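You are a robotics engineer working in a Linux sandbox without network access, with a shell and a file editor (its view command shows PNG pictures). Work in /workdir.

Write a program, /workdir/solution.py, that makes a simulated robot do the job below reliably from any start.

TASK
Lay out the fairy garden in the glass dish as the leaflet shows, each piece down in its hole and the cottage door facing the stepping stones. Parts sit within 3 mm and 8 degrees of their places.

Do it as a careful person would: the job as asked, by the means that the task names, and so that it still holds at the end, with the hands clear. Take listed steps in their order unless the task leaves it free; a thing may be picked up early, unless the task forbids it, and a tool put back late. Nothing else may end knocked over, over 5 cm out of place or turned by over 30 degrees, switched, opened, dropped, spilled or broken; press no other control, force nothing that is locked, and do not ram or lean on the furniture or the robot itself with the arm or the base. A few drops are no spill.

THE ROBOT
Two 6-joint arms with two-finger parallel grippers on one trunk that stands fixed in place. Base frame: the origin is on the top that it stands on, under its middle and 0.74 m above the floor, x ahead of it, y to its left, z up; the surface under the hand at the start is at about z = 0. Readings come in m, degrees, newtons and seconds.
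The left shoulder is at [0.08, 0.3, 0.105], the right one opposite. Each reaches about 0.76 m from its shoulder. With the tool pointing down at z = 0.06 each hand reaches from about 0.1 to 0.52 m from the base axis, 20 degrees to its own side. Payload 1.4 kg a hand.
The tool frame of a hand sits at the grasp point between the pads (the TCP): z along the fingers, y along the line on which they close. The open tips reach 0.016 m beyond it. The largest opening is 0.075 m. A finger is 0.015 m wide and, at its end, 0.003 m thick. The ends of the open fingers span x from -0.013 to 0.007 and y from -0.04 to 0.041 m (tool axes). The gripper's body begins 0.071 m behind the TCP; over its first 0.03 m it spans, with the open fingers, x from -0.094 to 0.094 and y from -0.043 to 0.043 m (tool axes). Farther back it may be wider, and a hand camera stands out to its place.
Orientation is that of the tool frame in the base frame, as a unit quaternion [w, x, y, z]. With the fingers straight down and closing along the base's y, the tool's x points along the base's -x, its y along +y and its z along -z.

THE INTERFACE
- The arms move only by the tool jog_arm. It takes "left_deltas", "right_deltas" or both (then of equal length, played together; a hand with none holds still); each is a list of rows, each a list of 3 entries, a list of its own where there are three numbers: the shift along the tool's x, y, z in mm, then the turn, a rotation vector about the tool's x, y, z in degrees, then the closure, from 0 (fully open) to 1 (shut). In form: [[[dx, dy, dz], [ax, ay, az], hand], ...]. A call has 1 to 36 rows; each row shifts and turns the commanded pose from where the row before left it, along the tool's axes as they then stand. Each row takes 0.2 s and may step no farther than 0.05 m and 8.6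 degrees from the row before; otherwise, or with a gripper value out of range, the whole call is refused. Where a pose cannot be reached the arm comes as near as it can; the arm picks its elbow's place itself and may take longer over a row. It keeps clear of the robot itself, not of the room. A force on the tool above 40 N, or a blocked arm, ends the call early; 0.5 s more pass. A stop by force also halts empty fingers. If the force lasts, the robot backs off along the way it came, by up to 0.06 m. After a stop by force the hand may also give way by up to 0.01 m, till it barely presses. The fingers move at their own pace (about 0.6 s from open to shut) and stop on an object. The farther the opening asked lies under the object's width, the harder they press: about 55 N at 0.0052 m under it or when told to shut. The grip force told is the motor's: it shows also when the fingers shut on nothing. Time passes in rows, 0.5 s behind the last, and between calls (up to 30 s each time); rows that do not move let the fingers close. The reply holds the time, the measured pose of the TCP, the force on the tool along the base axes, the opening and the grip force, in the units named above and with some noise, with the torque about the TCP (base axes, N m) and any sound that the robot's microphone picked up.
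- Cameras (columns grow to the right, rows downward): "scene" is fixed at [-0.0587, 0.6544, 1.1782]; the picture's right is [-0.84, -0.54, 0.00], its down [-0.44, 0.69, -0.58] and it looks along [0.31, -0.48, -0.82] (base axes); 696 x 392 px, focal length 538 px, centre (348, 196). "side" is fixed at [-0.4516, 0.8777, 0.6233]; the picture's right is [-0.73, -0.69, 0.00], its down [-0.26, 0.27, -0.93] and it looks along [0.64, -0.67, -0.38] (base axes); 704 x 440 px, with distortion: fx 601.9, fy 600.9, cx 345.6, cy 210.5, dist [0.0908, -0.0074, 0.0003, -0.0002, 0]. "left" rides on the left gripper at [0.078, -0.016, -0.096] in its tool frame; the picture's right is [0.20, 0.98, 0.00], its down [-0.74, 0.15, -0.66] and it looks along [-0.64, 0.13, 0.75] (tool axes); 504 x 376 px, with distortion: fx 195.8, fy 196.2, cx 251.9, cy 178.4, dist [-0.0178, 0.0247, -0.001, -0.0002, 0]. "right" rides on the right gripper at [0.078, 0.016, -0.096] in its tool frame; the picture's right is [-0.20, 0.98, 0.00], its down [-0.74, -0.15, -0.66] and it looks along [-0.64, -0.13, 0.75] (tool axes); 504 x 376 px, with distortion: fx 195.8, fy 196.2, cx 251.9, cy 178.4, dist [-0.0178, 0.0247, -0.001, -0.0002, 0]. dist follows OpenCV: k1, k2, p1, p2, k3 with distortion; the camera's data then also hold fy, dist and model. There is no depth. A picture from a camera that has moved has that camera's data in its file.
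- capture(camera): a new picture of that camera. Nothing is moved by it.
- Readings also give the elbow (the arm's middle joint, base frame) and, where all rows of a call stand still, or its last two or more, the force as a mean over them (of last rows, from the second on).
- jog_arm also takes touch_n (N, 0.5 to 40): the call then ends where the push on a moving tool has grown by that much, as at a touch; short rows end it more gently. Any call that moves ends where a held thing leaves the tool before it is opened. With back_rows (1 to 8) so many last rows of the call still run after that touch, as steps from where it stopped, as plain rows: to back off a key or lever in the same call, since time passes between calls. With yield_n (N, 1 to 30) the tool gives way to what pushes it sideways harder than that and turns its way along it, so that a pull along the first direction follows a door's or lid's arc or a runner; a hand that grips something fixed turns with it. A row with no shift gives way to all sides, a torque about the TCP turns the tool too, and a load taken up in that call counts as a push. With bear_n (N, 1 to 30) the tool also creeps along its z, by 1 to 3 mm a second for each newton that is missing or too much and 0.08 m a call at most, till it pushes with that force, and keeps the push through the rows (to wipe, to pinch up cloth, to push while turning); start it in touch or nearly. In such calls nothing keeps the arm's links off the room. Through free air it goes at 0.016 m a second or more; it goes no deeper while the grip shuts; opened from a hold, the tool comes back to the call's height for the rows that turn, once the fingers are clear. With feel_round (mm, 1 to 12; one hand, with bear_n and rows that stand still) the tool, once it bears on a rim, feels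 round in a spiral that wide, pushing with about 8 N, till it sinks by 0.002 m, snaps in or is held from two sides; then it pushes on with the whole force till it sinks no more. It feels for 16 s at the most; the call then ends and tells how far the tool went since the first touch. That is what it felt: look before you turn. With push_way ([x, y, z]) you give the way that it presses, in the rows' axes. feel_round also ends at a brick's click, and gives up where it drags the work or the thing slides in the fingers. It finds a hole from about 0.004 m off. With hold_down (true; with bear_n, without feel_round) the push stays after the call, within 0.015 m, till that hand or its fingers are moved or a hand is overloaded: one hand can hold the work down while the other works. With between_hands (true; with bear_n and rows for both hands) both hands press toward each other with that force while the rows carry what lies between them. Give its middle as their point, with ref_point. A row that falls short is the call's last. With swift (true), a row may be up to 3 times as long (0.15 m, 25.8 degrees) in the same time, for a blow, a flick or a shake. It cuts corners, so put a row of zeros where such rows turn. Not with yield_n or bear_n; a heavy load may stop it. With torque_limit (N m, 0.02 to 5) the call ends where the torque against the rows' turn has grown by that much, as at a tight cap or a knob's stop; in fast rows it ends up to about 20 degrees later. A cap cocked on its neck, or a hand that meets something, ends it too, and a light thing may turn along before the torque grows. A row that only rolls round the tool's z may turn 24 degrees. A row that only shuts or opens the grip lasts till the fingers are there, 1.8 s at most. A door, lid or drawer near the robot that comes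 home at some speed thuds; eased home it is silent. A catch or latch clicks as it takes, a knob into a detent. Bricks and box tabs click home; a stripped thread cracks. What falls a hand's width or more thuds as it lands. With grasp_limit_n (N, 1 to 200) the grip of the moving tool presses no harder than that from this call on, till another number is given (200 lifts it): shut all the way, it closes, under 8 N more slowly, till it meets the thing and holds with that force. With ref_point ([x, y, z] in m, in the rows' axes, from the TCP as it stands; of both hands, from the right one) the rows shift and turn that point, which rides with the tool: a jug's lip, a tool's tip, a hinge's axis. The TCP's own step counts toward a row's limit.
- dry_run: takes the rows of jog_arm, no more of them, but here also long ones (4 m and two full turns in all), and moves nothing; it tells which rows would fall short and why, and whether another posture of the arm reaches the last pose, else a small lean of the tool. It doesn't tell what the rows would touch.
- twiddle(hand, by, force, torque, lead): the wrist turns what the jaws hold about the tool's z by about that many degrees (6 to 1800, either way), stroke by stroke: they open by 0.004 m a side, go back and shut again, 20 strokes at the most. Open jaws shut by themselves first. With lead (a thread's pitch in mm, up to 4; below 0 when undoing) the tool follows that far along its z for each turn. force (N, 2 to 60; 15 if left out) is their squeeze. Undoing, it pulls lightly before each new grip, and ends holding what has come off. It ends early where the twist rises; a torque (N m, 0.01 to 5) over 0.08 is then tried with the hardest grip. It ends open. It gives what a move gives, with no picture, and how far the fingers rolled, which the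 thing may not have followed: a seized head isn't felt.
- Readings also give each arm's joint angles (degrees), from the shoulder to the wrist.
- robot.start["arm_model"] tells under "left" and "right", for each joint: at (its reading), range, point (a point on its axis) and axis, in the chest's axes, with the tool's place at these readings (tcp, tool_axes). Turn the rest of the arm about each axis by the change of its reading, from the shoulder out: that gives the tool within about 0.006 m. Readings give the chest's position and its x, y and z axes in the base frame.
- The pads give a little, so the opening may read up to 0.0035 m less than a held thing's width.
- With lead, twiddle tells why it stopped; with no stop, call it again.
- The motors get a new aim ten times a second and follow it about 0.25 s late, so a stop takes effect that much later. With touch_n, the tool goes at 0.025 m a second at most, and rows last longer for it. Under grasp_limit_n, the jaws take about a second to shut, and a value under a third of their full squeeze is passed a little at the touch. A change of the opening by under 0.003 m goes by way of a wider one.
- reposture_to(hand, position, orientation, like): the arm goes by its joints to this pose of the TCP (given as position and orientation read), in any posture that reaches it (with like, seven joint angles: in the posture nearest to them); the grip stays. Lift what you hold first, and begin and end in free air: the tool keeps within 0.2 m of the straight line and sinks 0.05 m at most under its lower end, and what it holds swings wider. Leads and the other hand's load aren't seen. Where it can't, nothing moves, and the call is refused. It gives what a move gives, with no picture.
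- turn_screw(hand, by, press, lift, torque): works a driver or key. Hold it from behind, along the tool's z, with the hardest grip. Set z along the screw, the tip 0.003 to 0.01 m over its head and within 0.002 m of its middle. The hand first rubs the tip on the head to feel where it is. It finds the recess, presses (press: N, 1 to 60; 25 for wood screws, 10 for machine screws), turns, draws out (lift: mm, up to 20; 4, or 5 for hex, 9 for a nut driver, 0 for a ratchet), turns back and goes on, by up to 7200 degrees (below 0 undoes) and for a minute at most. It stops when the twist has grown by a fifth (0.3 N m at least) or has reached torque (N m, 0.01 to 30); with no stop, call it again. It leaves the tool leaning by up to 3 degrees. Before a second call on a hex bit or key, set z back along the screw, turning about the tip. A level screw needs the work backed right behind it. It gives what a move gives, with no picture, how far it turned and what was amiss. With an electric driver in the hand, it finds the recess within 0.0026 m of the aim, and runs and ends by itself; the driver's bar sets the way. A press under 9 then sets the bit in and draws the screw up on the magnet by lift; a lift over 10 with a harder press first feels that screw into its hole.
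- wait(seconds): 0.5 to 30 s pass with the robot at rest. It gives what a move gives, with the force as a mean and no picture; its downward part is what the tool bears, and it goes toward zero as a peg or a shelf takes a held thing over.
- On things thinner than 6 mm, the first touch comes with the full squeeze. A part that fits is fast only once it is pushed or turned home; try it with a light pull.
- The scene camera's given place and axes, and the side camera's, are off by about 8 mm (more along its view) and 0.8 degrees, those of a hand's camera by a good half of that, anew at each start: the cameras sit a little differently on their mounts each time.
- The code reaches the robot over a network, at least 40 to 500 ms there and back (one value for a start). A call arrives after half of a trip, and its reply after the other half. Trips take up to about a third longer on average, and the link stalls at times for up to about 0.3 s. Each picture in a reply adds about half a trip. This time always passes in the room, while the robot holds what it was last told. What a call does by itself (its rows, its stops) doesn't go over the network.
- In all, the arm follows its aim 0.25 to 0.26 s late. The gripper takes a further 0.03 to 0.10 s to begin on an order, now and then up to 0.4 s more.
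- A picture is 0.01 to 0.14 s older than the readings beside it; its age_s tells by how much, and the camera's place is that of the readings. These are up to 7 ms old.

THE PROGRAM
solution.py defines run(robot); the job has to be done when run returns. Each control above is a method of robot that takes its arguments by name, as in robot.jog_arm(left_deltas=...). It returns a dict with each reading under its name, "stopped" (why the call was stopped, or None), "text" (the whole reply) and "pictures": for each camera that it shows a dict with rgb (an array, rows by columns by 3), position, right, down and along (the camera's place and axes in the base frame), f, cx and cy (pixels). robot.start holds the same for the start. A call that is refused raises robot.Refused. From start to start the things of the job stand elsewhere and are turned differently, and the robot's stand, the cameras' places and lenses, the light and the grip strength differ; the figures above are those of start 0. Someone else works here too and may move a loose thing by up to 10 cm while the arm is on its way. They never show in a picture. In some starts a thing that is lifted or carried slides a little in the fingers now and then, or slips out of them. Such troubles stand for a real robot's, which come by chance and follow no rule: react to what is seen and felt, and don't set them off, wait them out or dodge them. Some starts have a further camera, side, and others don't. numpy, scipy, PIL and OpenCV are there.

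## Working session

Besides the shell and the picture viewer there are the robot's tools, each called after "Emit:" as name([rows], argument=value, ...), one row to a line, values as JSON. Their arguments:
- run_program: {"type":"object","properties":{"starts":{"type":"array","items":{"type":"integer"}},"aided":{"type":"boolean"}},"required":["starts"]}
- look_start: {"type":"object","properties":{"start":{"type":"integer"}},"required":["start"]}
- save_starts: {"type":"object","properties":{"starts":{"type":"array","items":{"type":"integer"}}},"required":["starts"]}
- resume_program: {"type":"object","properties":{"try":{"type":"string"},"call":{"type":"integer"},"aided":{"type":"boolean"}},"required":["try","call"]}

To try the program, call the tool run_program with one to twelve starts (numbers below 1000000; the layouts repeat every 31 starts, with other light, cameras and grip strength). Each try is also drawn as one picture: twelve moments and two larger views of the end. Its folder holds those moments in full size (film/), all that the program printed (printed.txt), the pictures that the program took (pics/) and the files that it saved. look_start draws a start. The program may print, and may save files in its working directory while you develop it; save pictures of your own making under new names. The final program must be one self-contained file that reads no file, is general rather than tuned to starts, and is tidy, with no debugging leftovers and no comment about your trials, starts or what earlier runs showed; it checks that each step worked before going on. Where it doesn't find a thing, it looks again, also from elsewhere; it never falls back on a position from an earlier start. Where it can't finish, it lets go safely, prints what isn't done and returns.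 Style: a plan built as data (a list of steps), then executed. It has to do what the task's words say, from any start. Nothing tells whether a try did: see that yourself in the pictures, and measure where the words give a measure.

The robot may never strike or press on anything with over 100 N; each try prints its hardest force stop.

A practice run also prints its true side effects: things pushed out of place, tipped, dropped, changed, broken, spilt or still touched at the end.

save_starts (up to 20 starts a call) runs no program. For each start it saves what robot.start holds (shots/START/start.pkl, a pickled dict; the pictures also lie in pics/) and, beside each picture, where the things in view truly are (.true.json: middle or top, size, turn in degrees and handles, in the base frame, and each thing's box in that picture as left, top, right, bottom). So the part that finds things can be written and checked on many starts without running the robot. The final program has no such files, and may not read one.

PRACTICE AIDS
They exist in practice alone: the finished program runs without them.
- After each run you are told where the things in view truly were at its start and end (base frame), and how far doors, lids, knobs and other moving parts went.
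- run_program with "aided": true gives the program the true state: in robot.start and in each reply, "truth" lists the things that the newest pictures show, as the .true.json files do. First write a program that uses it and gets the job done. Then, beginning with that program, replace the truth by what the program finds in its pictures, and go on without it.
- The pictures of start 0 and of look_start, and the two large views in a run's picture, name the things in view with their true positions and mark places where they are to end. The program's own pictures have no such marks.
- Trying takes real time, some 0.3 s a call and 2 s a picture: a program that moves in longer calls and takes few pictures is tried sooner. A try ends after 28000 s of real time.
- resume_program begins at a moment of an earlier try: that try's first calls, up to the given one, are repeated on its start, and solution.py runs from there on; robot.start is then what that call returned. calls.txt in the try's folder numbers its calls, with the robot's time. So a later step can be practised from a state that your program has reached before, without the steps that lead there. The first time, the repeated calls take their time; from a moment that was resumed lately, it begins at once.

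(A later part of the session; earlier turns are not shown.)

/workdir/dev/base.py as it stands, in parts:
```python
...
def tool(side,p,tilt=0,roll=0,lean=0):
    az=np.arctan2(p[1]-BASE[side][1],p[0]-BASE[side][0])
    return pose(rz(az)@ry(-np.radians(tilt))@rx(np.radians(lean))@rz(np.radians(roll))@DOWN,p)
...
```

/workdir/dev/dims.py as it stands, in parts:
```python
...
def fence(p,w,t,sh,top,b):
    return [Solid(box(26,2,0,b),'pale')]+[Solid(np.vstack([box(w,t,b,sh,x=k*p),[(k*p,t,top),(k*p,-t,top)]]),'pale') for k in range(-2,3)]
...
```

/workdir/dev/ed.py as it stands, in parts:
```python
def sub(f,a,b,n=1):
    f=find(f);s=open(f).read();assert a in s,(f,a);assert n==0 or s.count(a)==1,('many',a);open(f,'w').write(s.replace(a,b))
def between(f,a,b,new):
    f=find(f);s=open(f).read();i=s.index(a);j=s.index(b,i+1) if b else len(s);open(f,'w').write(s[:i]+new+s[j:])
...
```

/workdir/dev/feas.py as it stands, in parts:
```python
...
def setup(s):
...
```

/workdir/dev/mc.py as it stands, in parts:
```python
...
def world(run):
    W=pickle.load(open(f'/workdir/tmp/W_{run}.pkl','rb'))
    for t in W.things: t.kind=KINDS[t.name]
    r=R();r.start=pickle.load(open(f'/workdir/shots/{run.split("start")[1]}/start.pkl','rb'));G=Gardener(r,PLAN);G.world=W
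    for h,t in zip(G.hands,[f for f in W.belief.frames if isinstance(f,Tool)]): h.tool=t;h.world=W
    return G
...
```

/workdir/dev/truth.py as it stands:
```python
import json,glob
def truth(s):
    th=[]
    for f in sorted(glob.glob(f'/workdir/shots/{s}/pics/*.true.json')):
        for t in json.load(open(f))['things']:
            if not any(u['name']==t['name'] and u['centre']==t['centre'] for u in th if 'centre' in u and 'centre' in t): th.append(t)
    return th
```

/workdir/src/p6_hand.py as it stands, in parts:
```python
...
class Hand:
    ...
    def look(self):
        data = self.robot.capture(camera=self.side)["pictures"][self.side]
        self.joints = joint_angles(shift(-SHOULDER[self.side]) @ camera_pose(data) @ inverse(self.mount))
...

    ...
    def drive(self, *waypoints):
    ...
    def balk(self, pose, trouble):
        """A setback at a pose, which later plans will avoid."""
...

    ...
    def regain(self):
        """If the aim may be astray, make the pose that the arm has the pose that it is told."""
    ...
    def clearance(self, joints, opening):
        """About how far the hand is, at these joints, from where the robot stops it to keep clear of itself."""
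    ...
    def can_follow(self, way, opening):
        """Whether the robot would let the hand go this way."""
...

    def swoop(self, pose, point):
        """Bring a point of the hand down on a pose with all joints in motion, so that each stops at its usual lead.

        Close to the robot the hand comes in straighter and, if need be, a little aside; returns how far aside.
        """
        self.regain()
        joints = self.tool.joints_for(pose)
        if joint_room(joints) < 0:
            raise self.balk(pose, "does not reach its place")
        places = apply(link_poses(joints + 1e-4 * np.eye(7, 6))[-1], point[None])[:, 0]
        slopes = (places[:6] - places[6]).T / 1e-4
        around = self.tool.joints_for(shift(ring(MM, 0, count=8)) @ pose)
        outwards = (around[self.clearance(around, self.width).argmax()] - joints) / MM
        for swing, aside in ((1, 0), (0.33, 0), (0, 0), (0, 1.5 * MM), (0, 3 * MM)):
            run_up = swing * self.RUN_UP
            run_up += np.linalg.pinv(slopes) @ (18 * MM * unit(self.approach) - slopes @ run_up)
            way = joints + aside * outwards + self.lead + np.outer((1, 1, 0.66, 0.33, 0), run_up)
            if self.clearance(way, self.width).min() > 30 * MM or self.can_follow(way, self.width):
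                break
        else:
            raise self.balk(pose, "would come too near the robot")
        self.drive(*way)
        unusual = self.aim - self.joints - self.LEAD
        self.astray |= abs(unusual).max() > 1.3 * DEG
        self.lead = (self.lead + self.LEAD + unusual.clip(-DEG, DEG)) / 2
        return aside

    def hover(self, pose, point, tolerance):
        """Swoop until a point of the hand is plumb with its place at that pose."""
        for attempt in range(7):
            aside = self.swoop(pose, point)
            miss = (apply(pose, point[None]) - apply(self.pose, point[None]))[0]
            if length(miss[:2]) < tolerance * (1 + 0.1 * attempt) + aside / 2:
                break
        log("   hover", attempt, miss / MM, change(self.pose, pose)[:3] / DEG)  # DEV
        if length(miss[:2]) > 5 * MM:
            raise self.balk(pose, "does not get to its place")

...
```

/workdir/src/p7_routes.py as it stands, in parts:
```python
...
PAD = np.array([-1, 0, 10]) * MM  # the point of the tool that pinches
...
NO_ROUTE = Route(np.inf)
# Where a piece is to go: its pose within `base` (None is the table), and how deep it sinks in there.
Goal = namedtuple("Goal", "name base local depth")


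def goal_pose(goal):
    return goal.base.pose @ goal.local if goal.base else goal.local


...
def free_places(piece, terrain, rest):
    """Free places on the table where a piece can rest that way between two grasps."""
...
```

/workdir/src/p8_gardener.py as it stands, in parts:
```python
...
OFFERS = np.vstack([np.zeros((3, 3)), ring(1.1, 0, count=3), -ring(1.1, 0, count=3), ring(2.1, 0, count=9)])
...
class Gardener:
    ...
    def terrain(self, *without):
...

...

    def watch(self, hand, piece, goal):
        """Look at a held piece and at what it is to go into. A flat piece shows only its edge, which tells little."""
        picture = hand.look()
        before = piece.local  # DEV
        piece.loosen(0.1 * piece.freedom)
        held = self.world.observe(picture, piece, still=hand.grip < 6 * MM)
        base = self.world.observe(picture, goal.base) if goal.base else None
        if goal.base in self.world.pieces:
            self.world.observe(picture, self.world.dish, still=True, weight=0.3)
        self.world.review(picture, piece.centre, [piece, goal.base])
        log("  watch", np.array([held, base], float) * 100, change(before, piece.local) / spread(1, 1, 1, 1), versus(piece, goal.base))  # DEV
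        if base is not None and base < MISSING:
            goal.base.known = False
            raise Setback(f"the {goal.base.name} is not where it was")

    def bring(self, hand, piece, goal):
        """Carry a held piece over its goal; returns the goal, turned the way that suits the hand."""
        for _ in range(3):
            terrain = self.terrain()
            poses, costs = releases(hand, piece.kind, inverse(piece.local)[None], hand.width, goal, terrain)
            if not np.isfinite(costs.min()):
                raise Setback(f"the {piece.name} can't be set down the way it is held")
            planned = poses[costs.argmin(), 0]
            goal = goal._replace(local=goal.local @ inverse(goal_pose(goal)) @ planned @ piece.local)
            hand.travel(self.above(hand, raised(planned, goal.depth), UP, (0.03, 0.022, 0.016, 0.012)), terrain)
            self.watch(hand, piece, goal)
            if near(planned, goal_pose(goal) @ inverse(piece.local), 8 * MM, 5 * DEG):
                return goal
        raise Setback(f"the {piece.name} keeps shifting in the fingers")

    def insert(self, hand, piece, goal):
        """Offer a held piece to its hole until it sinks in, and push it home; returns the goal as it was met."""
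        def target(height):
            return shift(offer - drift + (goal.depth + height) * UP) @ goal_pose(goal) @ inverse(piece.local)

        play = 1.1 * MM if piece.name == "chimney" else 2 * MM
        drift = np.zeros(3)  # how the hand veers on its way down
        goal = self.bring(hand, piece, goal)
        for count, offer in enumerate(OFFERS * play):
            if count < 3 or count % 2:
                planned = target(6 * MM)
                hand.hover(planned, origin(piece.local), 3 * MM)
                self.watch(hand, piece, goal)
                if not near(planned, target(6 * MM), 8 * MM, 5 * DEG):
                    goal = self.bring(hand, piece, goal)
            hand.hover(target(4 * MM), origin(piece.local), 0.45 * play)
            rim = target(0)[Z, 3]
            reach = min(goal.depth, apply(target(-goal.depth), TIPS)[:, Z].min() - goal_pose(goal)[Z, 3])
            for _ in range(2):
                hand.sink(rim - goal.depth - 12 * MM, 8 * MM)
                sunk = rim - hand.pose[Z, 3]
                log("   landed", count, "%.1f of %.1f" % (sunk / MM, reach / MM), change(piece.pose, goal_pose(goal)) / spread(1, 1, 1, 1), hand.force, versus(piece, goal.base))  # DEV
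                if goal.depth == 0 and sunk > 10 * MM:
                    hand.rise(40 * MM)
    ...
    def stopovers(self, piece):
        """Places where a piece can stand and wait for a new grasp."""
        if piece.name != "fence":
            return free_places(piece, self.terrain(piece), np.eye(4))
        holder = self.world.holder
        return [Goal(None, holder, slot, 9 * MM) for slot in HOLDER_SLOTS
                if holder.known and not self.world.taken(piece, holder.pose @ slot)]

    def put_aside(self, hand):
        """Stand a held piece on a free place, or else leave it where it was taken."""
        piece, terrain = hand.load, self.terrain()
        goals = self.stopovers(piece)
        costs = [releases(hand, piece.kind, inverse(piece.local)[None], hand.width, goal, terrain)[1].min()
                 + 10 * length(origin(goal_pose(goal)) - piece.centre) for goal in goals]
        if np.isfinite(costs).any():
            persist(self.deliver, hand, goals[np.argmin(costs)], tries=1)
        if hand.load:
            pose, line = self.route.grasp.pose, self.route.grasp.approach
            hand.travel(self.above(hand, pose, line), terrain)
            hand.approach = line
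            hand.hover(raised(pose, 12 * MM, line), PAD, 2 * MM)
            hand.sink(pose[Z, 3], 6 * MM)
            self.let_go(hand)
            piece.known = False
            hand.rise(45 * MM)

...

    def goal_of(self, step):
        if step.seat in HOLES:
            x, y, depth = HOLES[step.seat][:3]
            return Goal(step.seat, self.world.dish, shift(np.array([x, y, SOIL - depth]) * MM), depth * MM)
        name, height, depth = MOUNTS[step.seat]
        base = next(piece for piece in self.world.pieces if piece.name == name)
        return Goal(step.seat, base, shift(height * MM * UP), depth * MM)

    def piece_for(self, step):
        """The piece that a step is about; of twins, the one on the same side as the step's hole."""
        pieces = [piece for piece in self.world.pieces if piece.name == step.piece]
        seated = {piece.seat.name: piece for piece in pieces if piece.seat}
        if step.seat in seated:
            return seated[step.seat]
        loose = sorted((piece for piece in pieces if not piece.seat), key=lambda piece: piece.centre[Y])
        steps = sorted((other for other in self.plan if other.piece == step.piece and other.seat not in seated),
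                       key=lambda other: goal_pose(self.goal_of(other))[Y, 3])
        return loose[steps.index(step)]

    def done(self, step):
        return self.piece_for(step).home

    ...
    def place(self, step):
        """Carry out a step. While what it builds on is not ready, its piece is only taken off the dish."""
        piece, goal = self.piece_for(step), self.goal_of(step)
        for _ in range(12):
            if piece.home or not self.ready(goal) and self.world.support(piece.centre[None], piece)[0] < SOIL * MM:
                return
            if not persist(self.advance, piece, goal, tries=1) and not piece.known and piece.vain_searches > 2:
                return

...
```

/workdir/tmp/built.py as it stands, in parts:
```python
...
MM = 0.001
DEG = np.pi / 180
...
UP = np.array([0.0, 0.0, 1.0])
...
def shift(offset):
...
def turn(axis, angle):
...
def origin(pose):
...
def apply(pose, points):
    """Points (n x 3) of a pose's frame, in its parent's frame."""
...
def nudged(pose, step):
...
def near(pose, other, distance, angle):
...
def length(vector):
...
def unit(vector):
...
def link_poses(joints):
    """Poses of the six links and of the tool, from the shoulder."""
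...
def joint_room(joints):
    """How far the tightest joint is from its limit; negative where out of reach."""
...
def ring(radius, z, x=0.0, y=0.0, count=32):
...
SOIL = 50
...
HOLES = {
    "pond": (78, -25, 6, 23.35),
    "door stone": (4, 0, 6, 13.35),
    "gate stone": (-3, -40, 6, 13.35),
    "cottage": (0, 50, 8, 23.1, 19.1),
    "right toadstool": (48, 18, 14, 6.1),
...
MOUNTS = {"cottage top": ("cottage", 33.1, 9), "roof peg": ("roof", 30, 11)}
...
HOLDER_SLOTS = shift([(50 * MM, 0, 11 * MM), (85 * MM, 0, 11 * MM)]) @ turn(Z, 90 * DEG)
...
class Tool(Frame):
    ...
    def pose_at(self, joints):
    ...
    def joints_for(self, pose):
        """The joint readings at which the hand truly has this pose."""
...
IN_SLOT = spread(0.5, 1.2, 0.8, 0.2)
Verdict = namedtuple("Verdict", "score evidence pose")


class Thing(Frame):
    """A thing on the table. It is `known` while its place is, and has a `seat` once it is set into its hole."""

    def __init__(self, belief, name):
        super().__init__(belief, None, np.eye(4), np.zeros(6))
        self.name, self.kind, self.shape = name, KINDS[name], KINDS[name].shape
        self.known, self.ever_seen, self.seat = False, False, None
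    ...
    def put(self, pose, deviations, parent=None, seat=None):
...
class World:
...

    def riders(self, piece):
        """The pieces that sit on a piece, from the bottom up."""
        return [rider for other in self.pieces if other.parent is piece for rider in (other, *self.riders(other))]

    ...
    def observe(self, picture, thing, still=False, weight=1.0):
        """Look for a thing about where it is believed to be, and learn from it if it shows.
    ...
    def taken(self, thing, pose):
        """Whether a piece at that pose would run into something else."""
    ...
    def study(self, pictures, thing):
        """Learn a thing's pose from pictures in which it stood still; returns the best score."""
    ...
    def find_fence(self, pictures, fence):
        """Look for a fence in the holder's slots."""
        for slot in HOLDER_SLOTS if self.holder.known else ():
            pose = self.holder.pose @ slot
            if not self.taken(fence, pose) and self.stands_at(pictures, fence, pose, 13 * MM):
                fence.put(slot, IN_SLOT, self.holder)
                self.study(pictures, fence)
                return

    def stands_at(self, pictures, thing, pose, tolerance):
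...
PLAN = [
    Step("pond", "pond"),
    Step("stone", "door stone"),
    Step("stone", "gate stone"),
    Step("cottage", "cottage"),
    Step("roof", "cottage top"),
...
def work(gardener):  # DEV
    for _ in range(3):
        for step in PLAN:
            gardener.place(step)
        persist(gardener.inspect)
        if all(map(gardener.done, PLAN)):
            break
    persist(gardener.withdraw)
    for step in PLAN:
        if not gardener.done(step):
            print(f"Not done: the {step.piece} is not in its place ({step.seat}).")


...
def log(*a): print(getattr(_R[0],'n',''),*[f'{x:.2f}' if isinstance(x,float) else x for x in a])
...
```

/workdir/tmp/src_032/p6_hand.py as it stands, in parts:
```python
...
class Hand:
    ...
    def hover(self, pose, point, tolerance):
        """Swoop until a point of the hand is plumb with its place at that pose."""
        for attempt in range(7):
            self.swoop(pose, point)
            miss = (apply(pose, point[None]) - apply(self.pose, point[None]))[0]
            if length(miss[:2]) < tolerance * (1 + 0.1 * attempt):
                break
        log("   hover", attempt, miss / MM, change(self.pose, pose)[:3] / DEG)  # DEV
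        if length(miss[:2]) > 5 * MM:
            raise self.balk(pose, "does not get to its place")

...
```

```bash
cd /workdir; cat dev/ed.py dev/build.py dev/feas.py dev/smoke.py; cat dev/devtail.py
```

```text
def sub(f,a,b,n=1):
    f=find(f);s=open(f).read();assert a in s,(f,a);assert n==0 or s.count(a)==1,('many',a);open(f,'w').write(s.replace(a,b))
def between(f,a,b,new):
    f=find(f);s=open(f).read();i=s.index(a);j=s.index(b,i+1) if b else len(s);open(f,'w').write(s[:i]+new+s[j:])
def find(f):
    import glob
    return f if '/' in f else glob.glob(f'/workdir/src/{f}_*.py')[0]
import glob,sys
s='\n\n'.join(open(f).read() for f in sorted(glob.glob('/workdir/src/p*.py')))
dev=s+'\n\n'+open('/workdir/dev/devtail.py').read()
open('/workdir/tmp/built.py','w').write(dev)
if 'only' not in sys.argv: open('/workdir/solution.py','w').write(''.join(l for l in s.splitlines(True) if '# DEV' not in l) if 'final' in sys.argv else dev)
from sv import *
from truth import truth
class R:
    def dry_run(s,**k): return {'text':''}
SE=[('pond','pond'),('stone','door stone'),('stone','gate stone'),('cottage','cottage'),('roof',0),('chimney',1),('yellow toadstool','right toadstool'),('red toadstool','left toadstool'),('red toadstool','front toadstool'),('fern','left fern'),('fern','right fern'),('moss','moss'),('fence','left fence'),('fence','right fence')]
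def setup(s):
    r=R();r.start=pickle.load(open(f'/workdir/shots/{s}/start.pkl','rb'));W=World(NAMES);H=[Hand(r,W,h) for h in SHOULDER];tr=truth(s);t0=time.time()
    F=[t for t in tr if t['name']=='picket fence']
    for th in W.things:
        c=[u for u in tr if u['name']==TN.get(th.name,th.name)]
        if c: u=c[0];tr.remove(u);T=shift(u['centre'])@turn(Z,u['yaw']*DEG)@turn(Y,u['tilt']*DEG)@shift(-th.shape.centre);th.put(raised(T,u['foot_top_z'][0]-apply(T,th.shape.corners)[:,2].min()),np.zeros(6))
    if len(F)==2:
        a,b=sorted([np.array(f['centre']) for f in F],key=lambda c:-c[1]);d=unit(b-a);W.holder.put(shift((a-.05*d)*(1,1,0))@turn(Z,np.arctan2(d[1],d[0])),np.zeros(6))
    g=[t for t in tr if t['name']=='glass tube'];o=[];done={}
    if g: c=g[0]['centre'];W.leaflets[0].put(shift([c[0]+.103,c[1]+.497,0]),np.zeros(6));W.clutter|=(abs(TABLE[...,0]-c[0])<.035)&(TABLE[...,1]<c[1]+.025)
    return r,W,H
def plan_all(r,W,H,s):
    t0=time.time();G=Gardener(r,PLAN);G.world=W;G.hands=H;o=[]
    for st in PLAN:
        p,goal=G.piece_for(st),G.goal_of(st);txt=p.name[:3]+':'
        if not p.known: o.append(txt+'?');p.put(goal.local,np.zeros(6),goal.base,goal);continue
        for k in range(6):
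            try: q,ro=G.next_move(p,goal)
            except Setback: txt+='FAIL';break
            txt+=(q.name[:3] if q is not p else '')+f"{ro.hand.side[0]}{np.arccos(-ro.grasp.pose[2,2]*.99999)/DEG:.0f}"+(f"w{ro.width/MM:.0f}" if abs(ro.width/MM-q.kind.grips[0].width)>.1 else '')+f"({ro.cost:.0f})"+"A"*int(length(ro.grasp.approach)>1.01);q.put(goal_pose(ro.goal),np.zeros(6))
            if ro.goal is goal: break
        p.put(goal.local,np.zeros(6),goal.base,goal)
        if k or 'FAIL' in txt or ro.cost>5: o.append(txt)
    print(s,round(time.time()-t0),'s',' '.join(o),flush=True)
if __name__=='__main__':
  for s in sys.argv[1:]:
    if '_' in s:
        W,P,tr=load(s);W.take_stock(P,FOUND);W.map_clutter(P);r=R();r.start=next(tape(s))[2];H=[Hand(r,W,h) for h in SHOULDER]
        for h,t in zip(H,[f for f in W.belief.frames if isinstance(f,Tool)]): h.tool=t
        plan_all(r,W,H,s)
    else: plan_all(*setup(int(s)),s)
# smoke.py RUN : run solution.py on a tape's survey, up to the first move after it
import runpy,sys,os
from rec import *
class F(Replay):
    def __getattr__(s,name):
        if s.n<66: return Replay.__getattr__(s,name)
        def call(**k):
            if name=='dry_run': assert 0<len([*k.values()][0])<=36;return {'text':''}
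            raise End(name)
        return call
os.makedirs('/workdir/tmp/smoke',exist_ok=True);os.chdir('/workdir/tmp/smoke')
try: runpy.run_path('/workdir/solution.py')['run'](F(sys.argv[1]))
except End as e: print('end',e,file=sys.stderr)
import sys,time,traceback,pickle,os,json;sys.path.insert(0,'/workdir/dev')
np.set_printoptions(precision=1,suppress=True,linewidth=200,floatmode='fixed')
cv2.setNumThreads(1)
_R=[None]
_TN={'pond':'toy pond','stone':'stepping stone','cottage':'toy cottage','roof':'cottage roof','chimney':'chimney pot','fern':'button fern','moss':'moss plug','fence':'picket fence','dish':'planting dish','holder':'ornament holder'}
def log(*a): print(getattr(_R[0],'n',''),*[f'{x:.2f}' if isinstance(x,float) else x for x in a])
def versus(th,base=None):
    tr=getattr(_R[0],'__dict__',{}).get('truth') or []
    def true(t):
        c=[u for u in tr if u['name']==_TN.get(t.name,t.name)]
        return min(c,key=lambda u:length(t.centre-u['centre'])) if c else None
    u=true(th);b=true(base) if isinstance(base,Thing) else None
    if not u: return ''
    e=th.centre-u['centre']-((base.centre-b['centre'])*(1,1,0) if b else 0)
    return f"| err {e/MM} tilt {th.tilt/DEG:.0f}/{u['tilt']} foot {u['foot_top_z'][0]}"
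class _P(pickle.Pickler):
    def persistent_id(s,o):
        if o is _R[0]: return ('robot',)
        if isinstance(o,type) and globals().get(o.__name__) is o: return ('cls',o.__name__)
        for n,k in KINDS.items():
            if o is k: return ('kind',n)
            if o is k.shape: return ('shape',n)
        if isinstance(o,Shape): return ('shape','dish' if o.radius>.1 else 'fern' if o.radius>.035 else 'moss')
class _U(pickle.Unpickler):
    def persistent_load(s,p): return _R[0] if p[0]=='robot' else globals()[p[1]] if p[0]=='cls' else KINDS[p[1]] if p[0]=='kind' else KINDS[p[1]].shape
_adv=Gardener.advance
def _advance(self,*a):
    if os.path.exists('tape.pkl') and hasattr(_R[0],'_f') and '_f' in _R[0].__dict__:
        os.makedirs('snap',exist_ok=True)
        with open(f'snap/{_R[0].n}.pkl','wb') as f: _P(f).dump(self)
    return _adv(self,*a)
Gardener.advance=_advance
_run=run
def run(robot):
    from rec import Rec
    so=sys.stdout;sys.stdout=open('out.txt','w',buffering=1);_R[0]=Rec(robot);t=time.time()
    import shutil,resource;shutil.copy('/workdir/tmp/built.py','used.py')
    try:
        if robot.start.get('time',1)>0:
            r,n=open('/workdir/tmp/resume.txt').read().split();_R[0].n=int(n)
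            work(_U(open(f'/workdir/runs/{r}/snap/{n}.pkl','rb')).load())
        else: _run(_R[0])
        if robot.start.get('truth') or 'truth' in _R[0].__dict__: _R[0].capture(camera='scene')
    except Exception: traceback.print_exc(file=sys.stdout);print('CRASH',file=so)
    print('real',round(time.time()-t),'cpu',round(time.process_time()),'MB',resource.getrusage(0).ru_maxrss//1000);sys.stdout=so
```

```bash
cd /workdir/dev; cp -r ../src ../tmp/src_before_036; cat > /tmp/e.py <<'EOF'
from ed import *
# 1. fence slots
sub('p7','''# Where a piece is to go: its pose within `base` (None is the table), and how deep it sinks in there.
Goal = namedtuple("Goal", "name base local depth")


def goal_pose(goal):
    return goal.base.pose @ goal.local if goal.base else goal.local
''','')
sub('p5','''Verdict = namedtuple("Verdict", "score evidence pose")
''','''Verdict = namedtuple("Verdict", "score evidence pose")
# Where a piece is to go: its pose within `base` (None is the table), and how deep it sinks in there.
# Only the places where pieces are to stay have a name.
Goal = namedtuple("Goal", "name base local depth")


def goal_pose(goal):
    return goal.base.pose @ goal.local if goal.base else goal.local
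''')
sub('p5','''    def riders(self, piece):''','''    def seat(self, name):
        if name in HOLES:
            x, y, depth = HOLES[name][:3]
            return Goal(name, self.dish, shift(np.array([x, y, SOIL - depth]) * MM), depth * MM)
        base, height, depth = MOUNTS[name]
        return Goal(name, next(piece for piece in self.pieces if piece.name == base), shift(height * MM * UP), depth * MM)

    def free_slots(self, fence):
        """The slots, of the holder and of the dish, in which no other fence stands."""
        slots = [Goal(None, self.holder, slot, 9 * MM) for slot in HOLDER_SLOTS]
        slots += [self.seat(name)._replace(name=None) for name in HOLES if "fence" in name]
        return [slot for slot in slots if slot.base.known and not self.taken(fence, goal_pose(slot))]

    def riders(self, piece):''')
between('p5','''        """Look for a fence in the holder's slots."""''','''                self.study(pictures, fence)''','''        for slot in self.free_slots(fence):
            if self.stands_at(pictures, fence, goal_pose(slot), 13 * MM):
                fence.put(slot.local, IN_SLOT, slot.base)
''')
between('p8','''        if piece.name != "fence":
            return free_places''','''
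    def put_aside''','''        if piece.name == "fence":
            return self.world.free_slots(piece)
        return free_places(piece, self.terrain(piece), np.eye(4))
''')
between('p8','''    def goal_of(self, step):''','''    def piece_for''','')
sub('p8','goal_pose(self.goal_of(other))[Y, 3]','goal_pose(self.world.seat(other.seat))[Y, 3]')
sub('p8','self.piece_for(step), self.goal_of(step)','self.piece_for(step), self.world.seat(step.seat)')
sub('p8','''    def done(self, step):''','''    def steps(self):
        """The plan's steps. Of the fences, the one with the longer way goes first: it may stop over in the other's hole."""
        def way(step):
            return length(origin(goal_pose(self.world.seat(step.seat))) - self.world.holder.centre)

        fences = sorted((step for step in self.plan if step.piece == "fence"), key=way)
        return [fences.pop() if step.piece == "fence" else step for step in self.plan]

    def done(self, step):''')
sub('p9','''        for step in PLAN:
            gardener.place(step)''','''        for step in gardener.steps():
            gardener.place(step)''')
sub('/workdir/dev/feas.py','for st in PLAN:','for st in G.steps():')
sub('/workdir/dev/feas.py','G.goal_of(st)','W.seat(st.seat)')
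# 2. swoop
between('p6','''    def swoop(self, pose, point):''','''        self.drive(*way)
        unusual''','''    def swoops(self, pose, point):
        """Ways that bring a point of the hand down on a pose, the best first.

        With all joints in motion, each stops at its usual lead. Close to the robot or at the end
        of its reach the hand comes in straighter and, if need be, leans a little about that point.
        """
        for lean, swing in itertools.product((0, 1.2, 2.5, 5), (1, 0.33, 0)):
            leans = np.c_[ring(lean * DEG, 0, count=12), np.zeros((12, 3))]
            options = self.tool.joints_for(nudged(pose @ shift(point), leans) @ shift(-point)) + self.lead
            joints = options[np.minimum(self.clearance(options, self.width), 0.2 * joint_room(options)).argmax()]
            places = apply(link_poses(joints + 1e-4 * np.eye(7, 6))[-1], point[None])[:, 0]
            slopes = (places[:6] - places[6]).T / 1e-4
            run_up = swing * self.RUN_UP
            run_up += np.linalg.pinv(slopes) @ (18 * MM * unit(self.approach) - slopes @ run_up)
            if joint_room(joints) > 0.3 * DEG:
                if lean or swing < 1: log("   swoop", lean, swing)  # DEV
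                yield joints + np.outer((1, 1, 0.66, 0.33, 0), run_up)

    def swoop(self, pose, point):
        self.regain()
        for way in self.swoops(pose, point):
            if self.clearance(way, self.width).min() > 30 * MM or self.can_follow(way, self.width):
                break
        else:
            raise self.balk(pose, "does not reach its place")
''')
sub('p6','''unusual.clip(-DEG, DEG)) / 2
        return aside
''','''unusual.clip(-DEG, DEG)) / 2
''')
sub('p6','            aside = self.swoop(pose, point)','            self.swoop(pose, point)')
sub('p6',' * (1 + 0.1 * attempt) + aside / 2:',' * (1 + 0.1 * attempt):')
# 3. insert
between('p8','''    def watch(self, hand, piece, goal):''','''        picture = hand.look()
        before = piece.local''','''    def watch(self, hand, piece, goal, still):
        """Look at a held piece and at what it is to go into. Unless it is taken to be `still`, it may have slid."""
''')
sub('p8','self.world.observe(picture, piece, still=hand.grip < 6 * MM)','self.world.observe(picture, piece, still)')
sub('p8','''            self.watch(hand, piece, goal)
            if near(planned, goal_pose''','''            self.watch(hand, piece, goal, still=hand.grip < 6 * MM)  # a flat piece shows only its edge, which tells little
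            if near(planned, goal_pose''')
between('p8','''        play = 1.1 * MM if''','''            hand.hover(target(4 * MM)''','''        play = {"chimney": 1.1, "fence": 1.3}.get(piece.name, 2) * MM
        drift = np.zeros(3)  # how the hand veers on its way down
        for count, offer in enumerate(OFFERS * play):
            if count in (0, 2, 9):
                goal = self.bring(hand, piece, goal)
            if count < 3 or count % 2:
                hand.hover(target(6 * MM), origin(piece.local), 3 * MM)
                self.watch(hand, piece, goal, still=True)
''')
EOF
PYTHONPATH=. python /tmp/e.py; grep -n "goal_of" ../src/*.py *.py | head; python build.py; (python feas.py 0 1 2 3 4 5 6 7 8 9 10 11 12 13 14 15 > /tmp/f1.txt 2>&1 &  python feas.py 16 17 18 19 20 21 22 23 24 25 26 27 28 29 30 > /tmp/f2.txt 2>&1; wait); cat /tmp/f1.txt /tmp/f2.txt
```

```text
g5.py:8:  try: q,g=G.next_move(p,G.goal_of(st))
mc.py:13:    for st in PLAN[:k]: g=G.goal_of(st);G.piece_for(st).put(g.local,np.zeros(6),g.base,g)
mc.py:14:    p,goal=G.piece_for(PLAN[k]),G.goal_of(PLAN[k]);T=Terrain(W,[p]);tips=[(0,0),*p.kind.tips,*p.kind.tips]
pb6.py:4:p=named(G,'chimney')[0];h=H['right'];q,r=G.next_move(p,G.goal_of(PLAN[5]));print(p.centre*1000,apply(shift(SHOULDER['right'])@link_poses(h.tool.joints_for(r.pose))[-1],PAD[None])*1000)
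0 7 s chi:r20(10) yel:l20(8) fer:?
1 42 s pon:l20(6) sto:l35(15)l0(0) yel:FAIL mos:l45(33)Al5(1)
2 4 s roo:r10(6)
3 4 s mos:l20(7)
4 12 s cot:l20(11) yel:r15(5) red:r5(10)l5(2) fen:r30(9)
5 24 s cot:l20(6) chi:r15(25)
6 19 s cot:l0(5) roo:r0w45(24)l5(1) yel:r15(8)
7 4 s fer:r15(6)
8 5 s 
9 5 s 
10 6 s cot:r15(9)r0w44(0) fen:r15(8)
11 8 s cot:r0(8)l0(1) yel:r30(7) fen:r25(7)
12 4 s cot:r5w44(6)
13 7 s cot:r0(8)l0(1) roo:r10(8) chi:? yel:r30(7) red:l20(6) mos:l0(7)
14 10 s red:r0(9)l10(1) fen:r10(10)l5(1)
15 4 s 
16 4 s 
17 15 s chi:r30(9) yel:r30(7) red:r0(9)l10(2) fen:r5(9)l5(1)
18 17 s roo:r15(21)r0(3)
19 6 s roo:l40(16) red:r45(16) fen:r10(10)l5(1)
20 5 s 
21 6 s cot:r5(8)l0(0) yel:r30(7)
22 22 s sto:l40(22) cot:r20(11)l0(0) fen:r15(13)l5(1)
23 17 s fer:l35(16)A
24 5 s sto:l30(10)
25 7 s pon:l10(6) cot:r0(8)r10w44(1)
26 10 s roo:r15w45(28)l0(2) fen:r10(13)l5(1)
27 5 s cot:r25w44(12) red:r15(8)
28 5 s roo:r15(17)l10(3) yel:r15(5) red:r15(6)
29 5 s 
30 14 s cot:r25(6) red:FAIL
```

```bash
cd /workdir/dev; sed -i 's/G.goal_of(st)/W.seat(st.seat)/; s/G.goal_of(PLAN\[k\])/W.seat(PLAN[k].seat)/' mc.py; timeout 500 python smoke.py 033_start57 2>&1 | tail -3; tail -3 ../tmp/smoke/out.txt; cat at.py | head -30; cat > /tmp/t.py <<'EOF'
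from at import *
import glob
print(sorted(int(f.split('/')[-1][:-4]) for f in glob.glob('/workdir/runs/033_start57/snap/*')))
EOF
PYTHONPATH=. python /tmp/t.py
```

```text
end jog_arm
66     stands fence 0.42 [ 1.0 -0.3  0.0]
66     stands fence 0.48 [ 0.7 -0.1  0.0]
66 ROUTE pond left cost 0.2 tilt 0 width 44 pond [ 19.1  -7.4 135.7  50.6  -0.0 -15.9]
# state of a run at a call, in the classes of the present code
from core import *
import core,types,io,contextlib,os
from rec import *
def at(run,stop):
    f=f'/workdir/tmp/at_{run}_{stop}.pkl'
    if not os.path.exists(f):
        m=sys.modules['used']=types.ModuleType('used');exec(compile(open(f'/workdir/runs/{run}/used.py').read(),'used','exec'),m.__dict__)
        R=Replay(run,stop);m._R[0]=R;got=[];init=m.Gardener.__init__
        m.Gardener.__init__=lambda s,*a:(got.append(s),init(s,*a))[1]
        try:
            with contextlib.redirect_stdout(io.StringIO()): m._run(R)
        except End: pass
        G=got[0];G.robot=None;G.route=G.route if hasattr(G.route,"grasp") else None
        for h in G.hands: h.robot=None
        pickle.dump(G,open(f,'wb'))
    sys.modules['used']=core;G=pickle.load(open(f,'rb'));W0=World([s.piece for s in PLAN])
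    for t,t0 in zip(G.world.things,W0.things): t.kind=KINDS[t.name];t.__dict__={**t0.__dict__,**t.__dict__}
    G.world.__dict__={**W0.__dict__,**G.world.__dict__}
    for h in G.hands: h.robot=types.SimpleNamespace(dry_run=lambda **k:{'text':''})
    G.tight=False
    return G
def named(G,n): return [p for p in G.world.things if n in p.name]
def show(r): return f"{r.hand.side} cost {r.cost:.1f} w{r.width/MM:.0f} {r.goal.name or (origin(goal_pose(r.goal))*1000).round()} {(r.hand.tool.joints_for(r.grasp.pose)/DEG).round()} line {r.grasp.approach}" if r.hand else 'none'
if __name__=='__main__':
    G=at(sys.argv[1],int(sys.argv[2]))
    for t in G.world.things: print(t.name,t.known,t.home,(t.centre*1000).round(),round(t.tilt/DEG))Traceback (most recent call last):
  File "/tmp/t.py", line 1, in <module>
    from at import *
  File "/workdir/dev/at.py", line 2, in <module>
    from core import *
  File "/workdir/dev/core.py", line 4, in <module>
    for f in [g.split('/')[-1][:-3] for g in sorted(glob.glob('/workdir/src/p*.py'))]: exec(compile(open(f'/workdir/src/{f}.py').read(),f'/workdir/src/{f}.py','exec'))
                                                                                       ~~~~^^^^^^^^^^^^^^^^^^^^^^^^^^^^^^^^^^^^^^^^^^^^^^^^^^^^^^^^^^^^^^^^^^^^^^^^^^^^
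  File "/workdir/src/p1_geometry.py", line 11, in <module>
    import cv2
ModuleNotFoundError: No module named 'cv2'
```

```bash
cd /workdir/dev; cat > _t.py <<'EOF'
from feas import *
r,W,H=setup(5)
h=H[0]
pose=shift((0.3,0.1,0.06))@turn(Y,np.pi)
t=time.time()
for w in h.swoops(pose,PAD): print((apply(h.tool.pose_at(w[-1]-h.lead),PAD[None])*1000).round(2), (w[-1]/DEG).round(1))
print(time.time()-t)
EOF
python _t.py 2>&1 | tail -26
```

```text
[[300.93 100.05  49.99]] [-35.4  18.   98.7  62.3  -0.5 -35.4]
[[300.93 100.05  49.99]] [-35.4  18.   98.7  62.3  -0.5 -35.4]
[[300.93 100.05  49.99]] [-35.4  18.   98.7  62.3  -0.5 -35.4]
[[300.93 100.05  49.99]] [-35.4  16.9 100.   60.9  -0.6 -35.5]
[[300.93 100.05  49.99]] [-35.4  16.9 100.   60.9  -0.6 -35.5]
[[300.93 100.05  49.99]] [-35.4  16.9 100.   60.9  -0.6 -35.5]
[[300.93 100.05  49.99]] [-35.5  15.7 101.4  59.4  -0.7 -35.5]
[[300.93 100.05  49.99]] [-35.5  15.7 101.4  59.4  -0.7 -35.5]
[[300.93 100.05  49.99]] [-35.5  15.7 101.4  59.4  -0.7 -35.5]
[[300.93 100.05  49.98]] [-35.6  13.4 104.2  56.5  -1.  -35.6]
[[300.93 100.05  49.98]] [-35.6  13.4 104.2  56.5  -1.  -35.6]
[[300.93 100.05  49.98]] [-35.6  13.4 104.2  56.5  -1.  -35.6]
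0.034235477447509766
```

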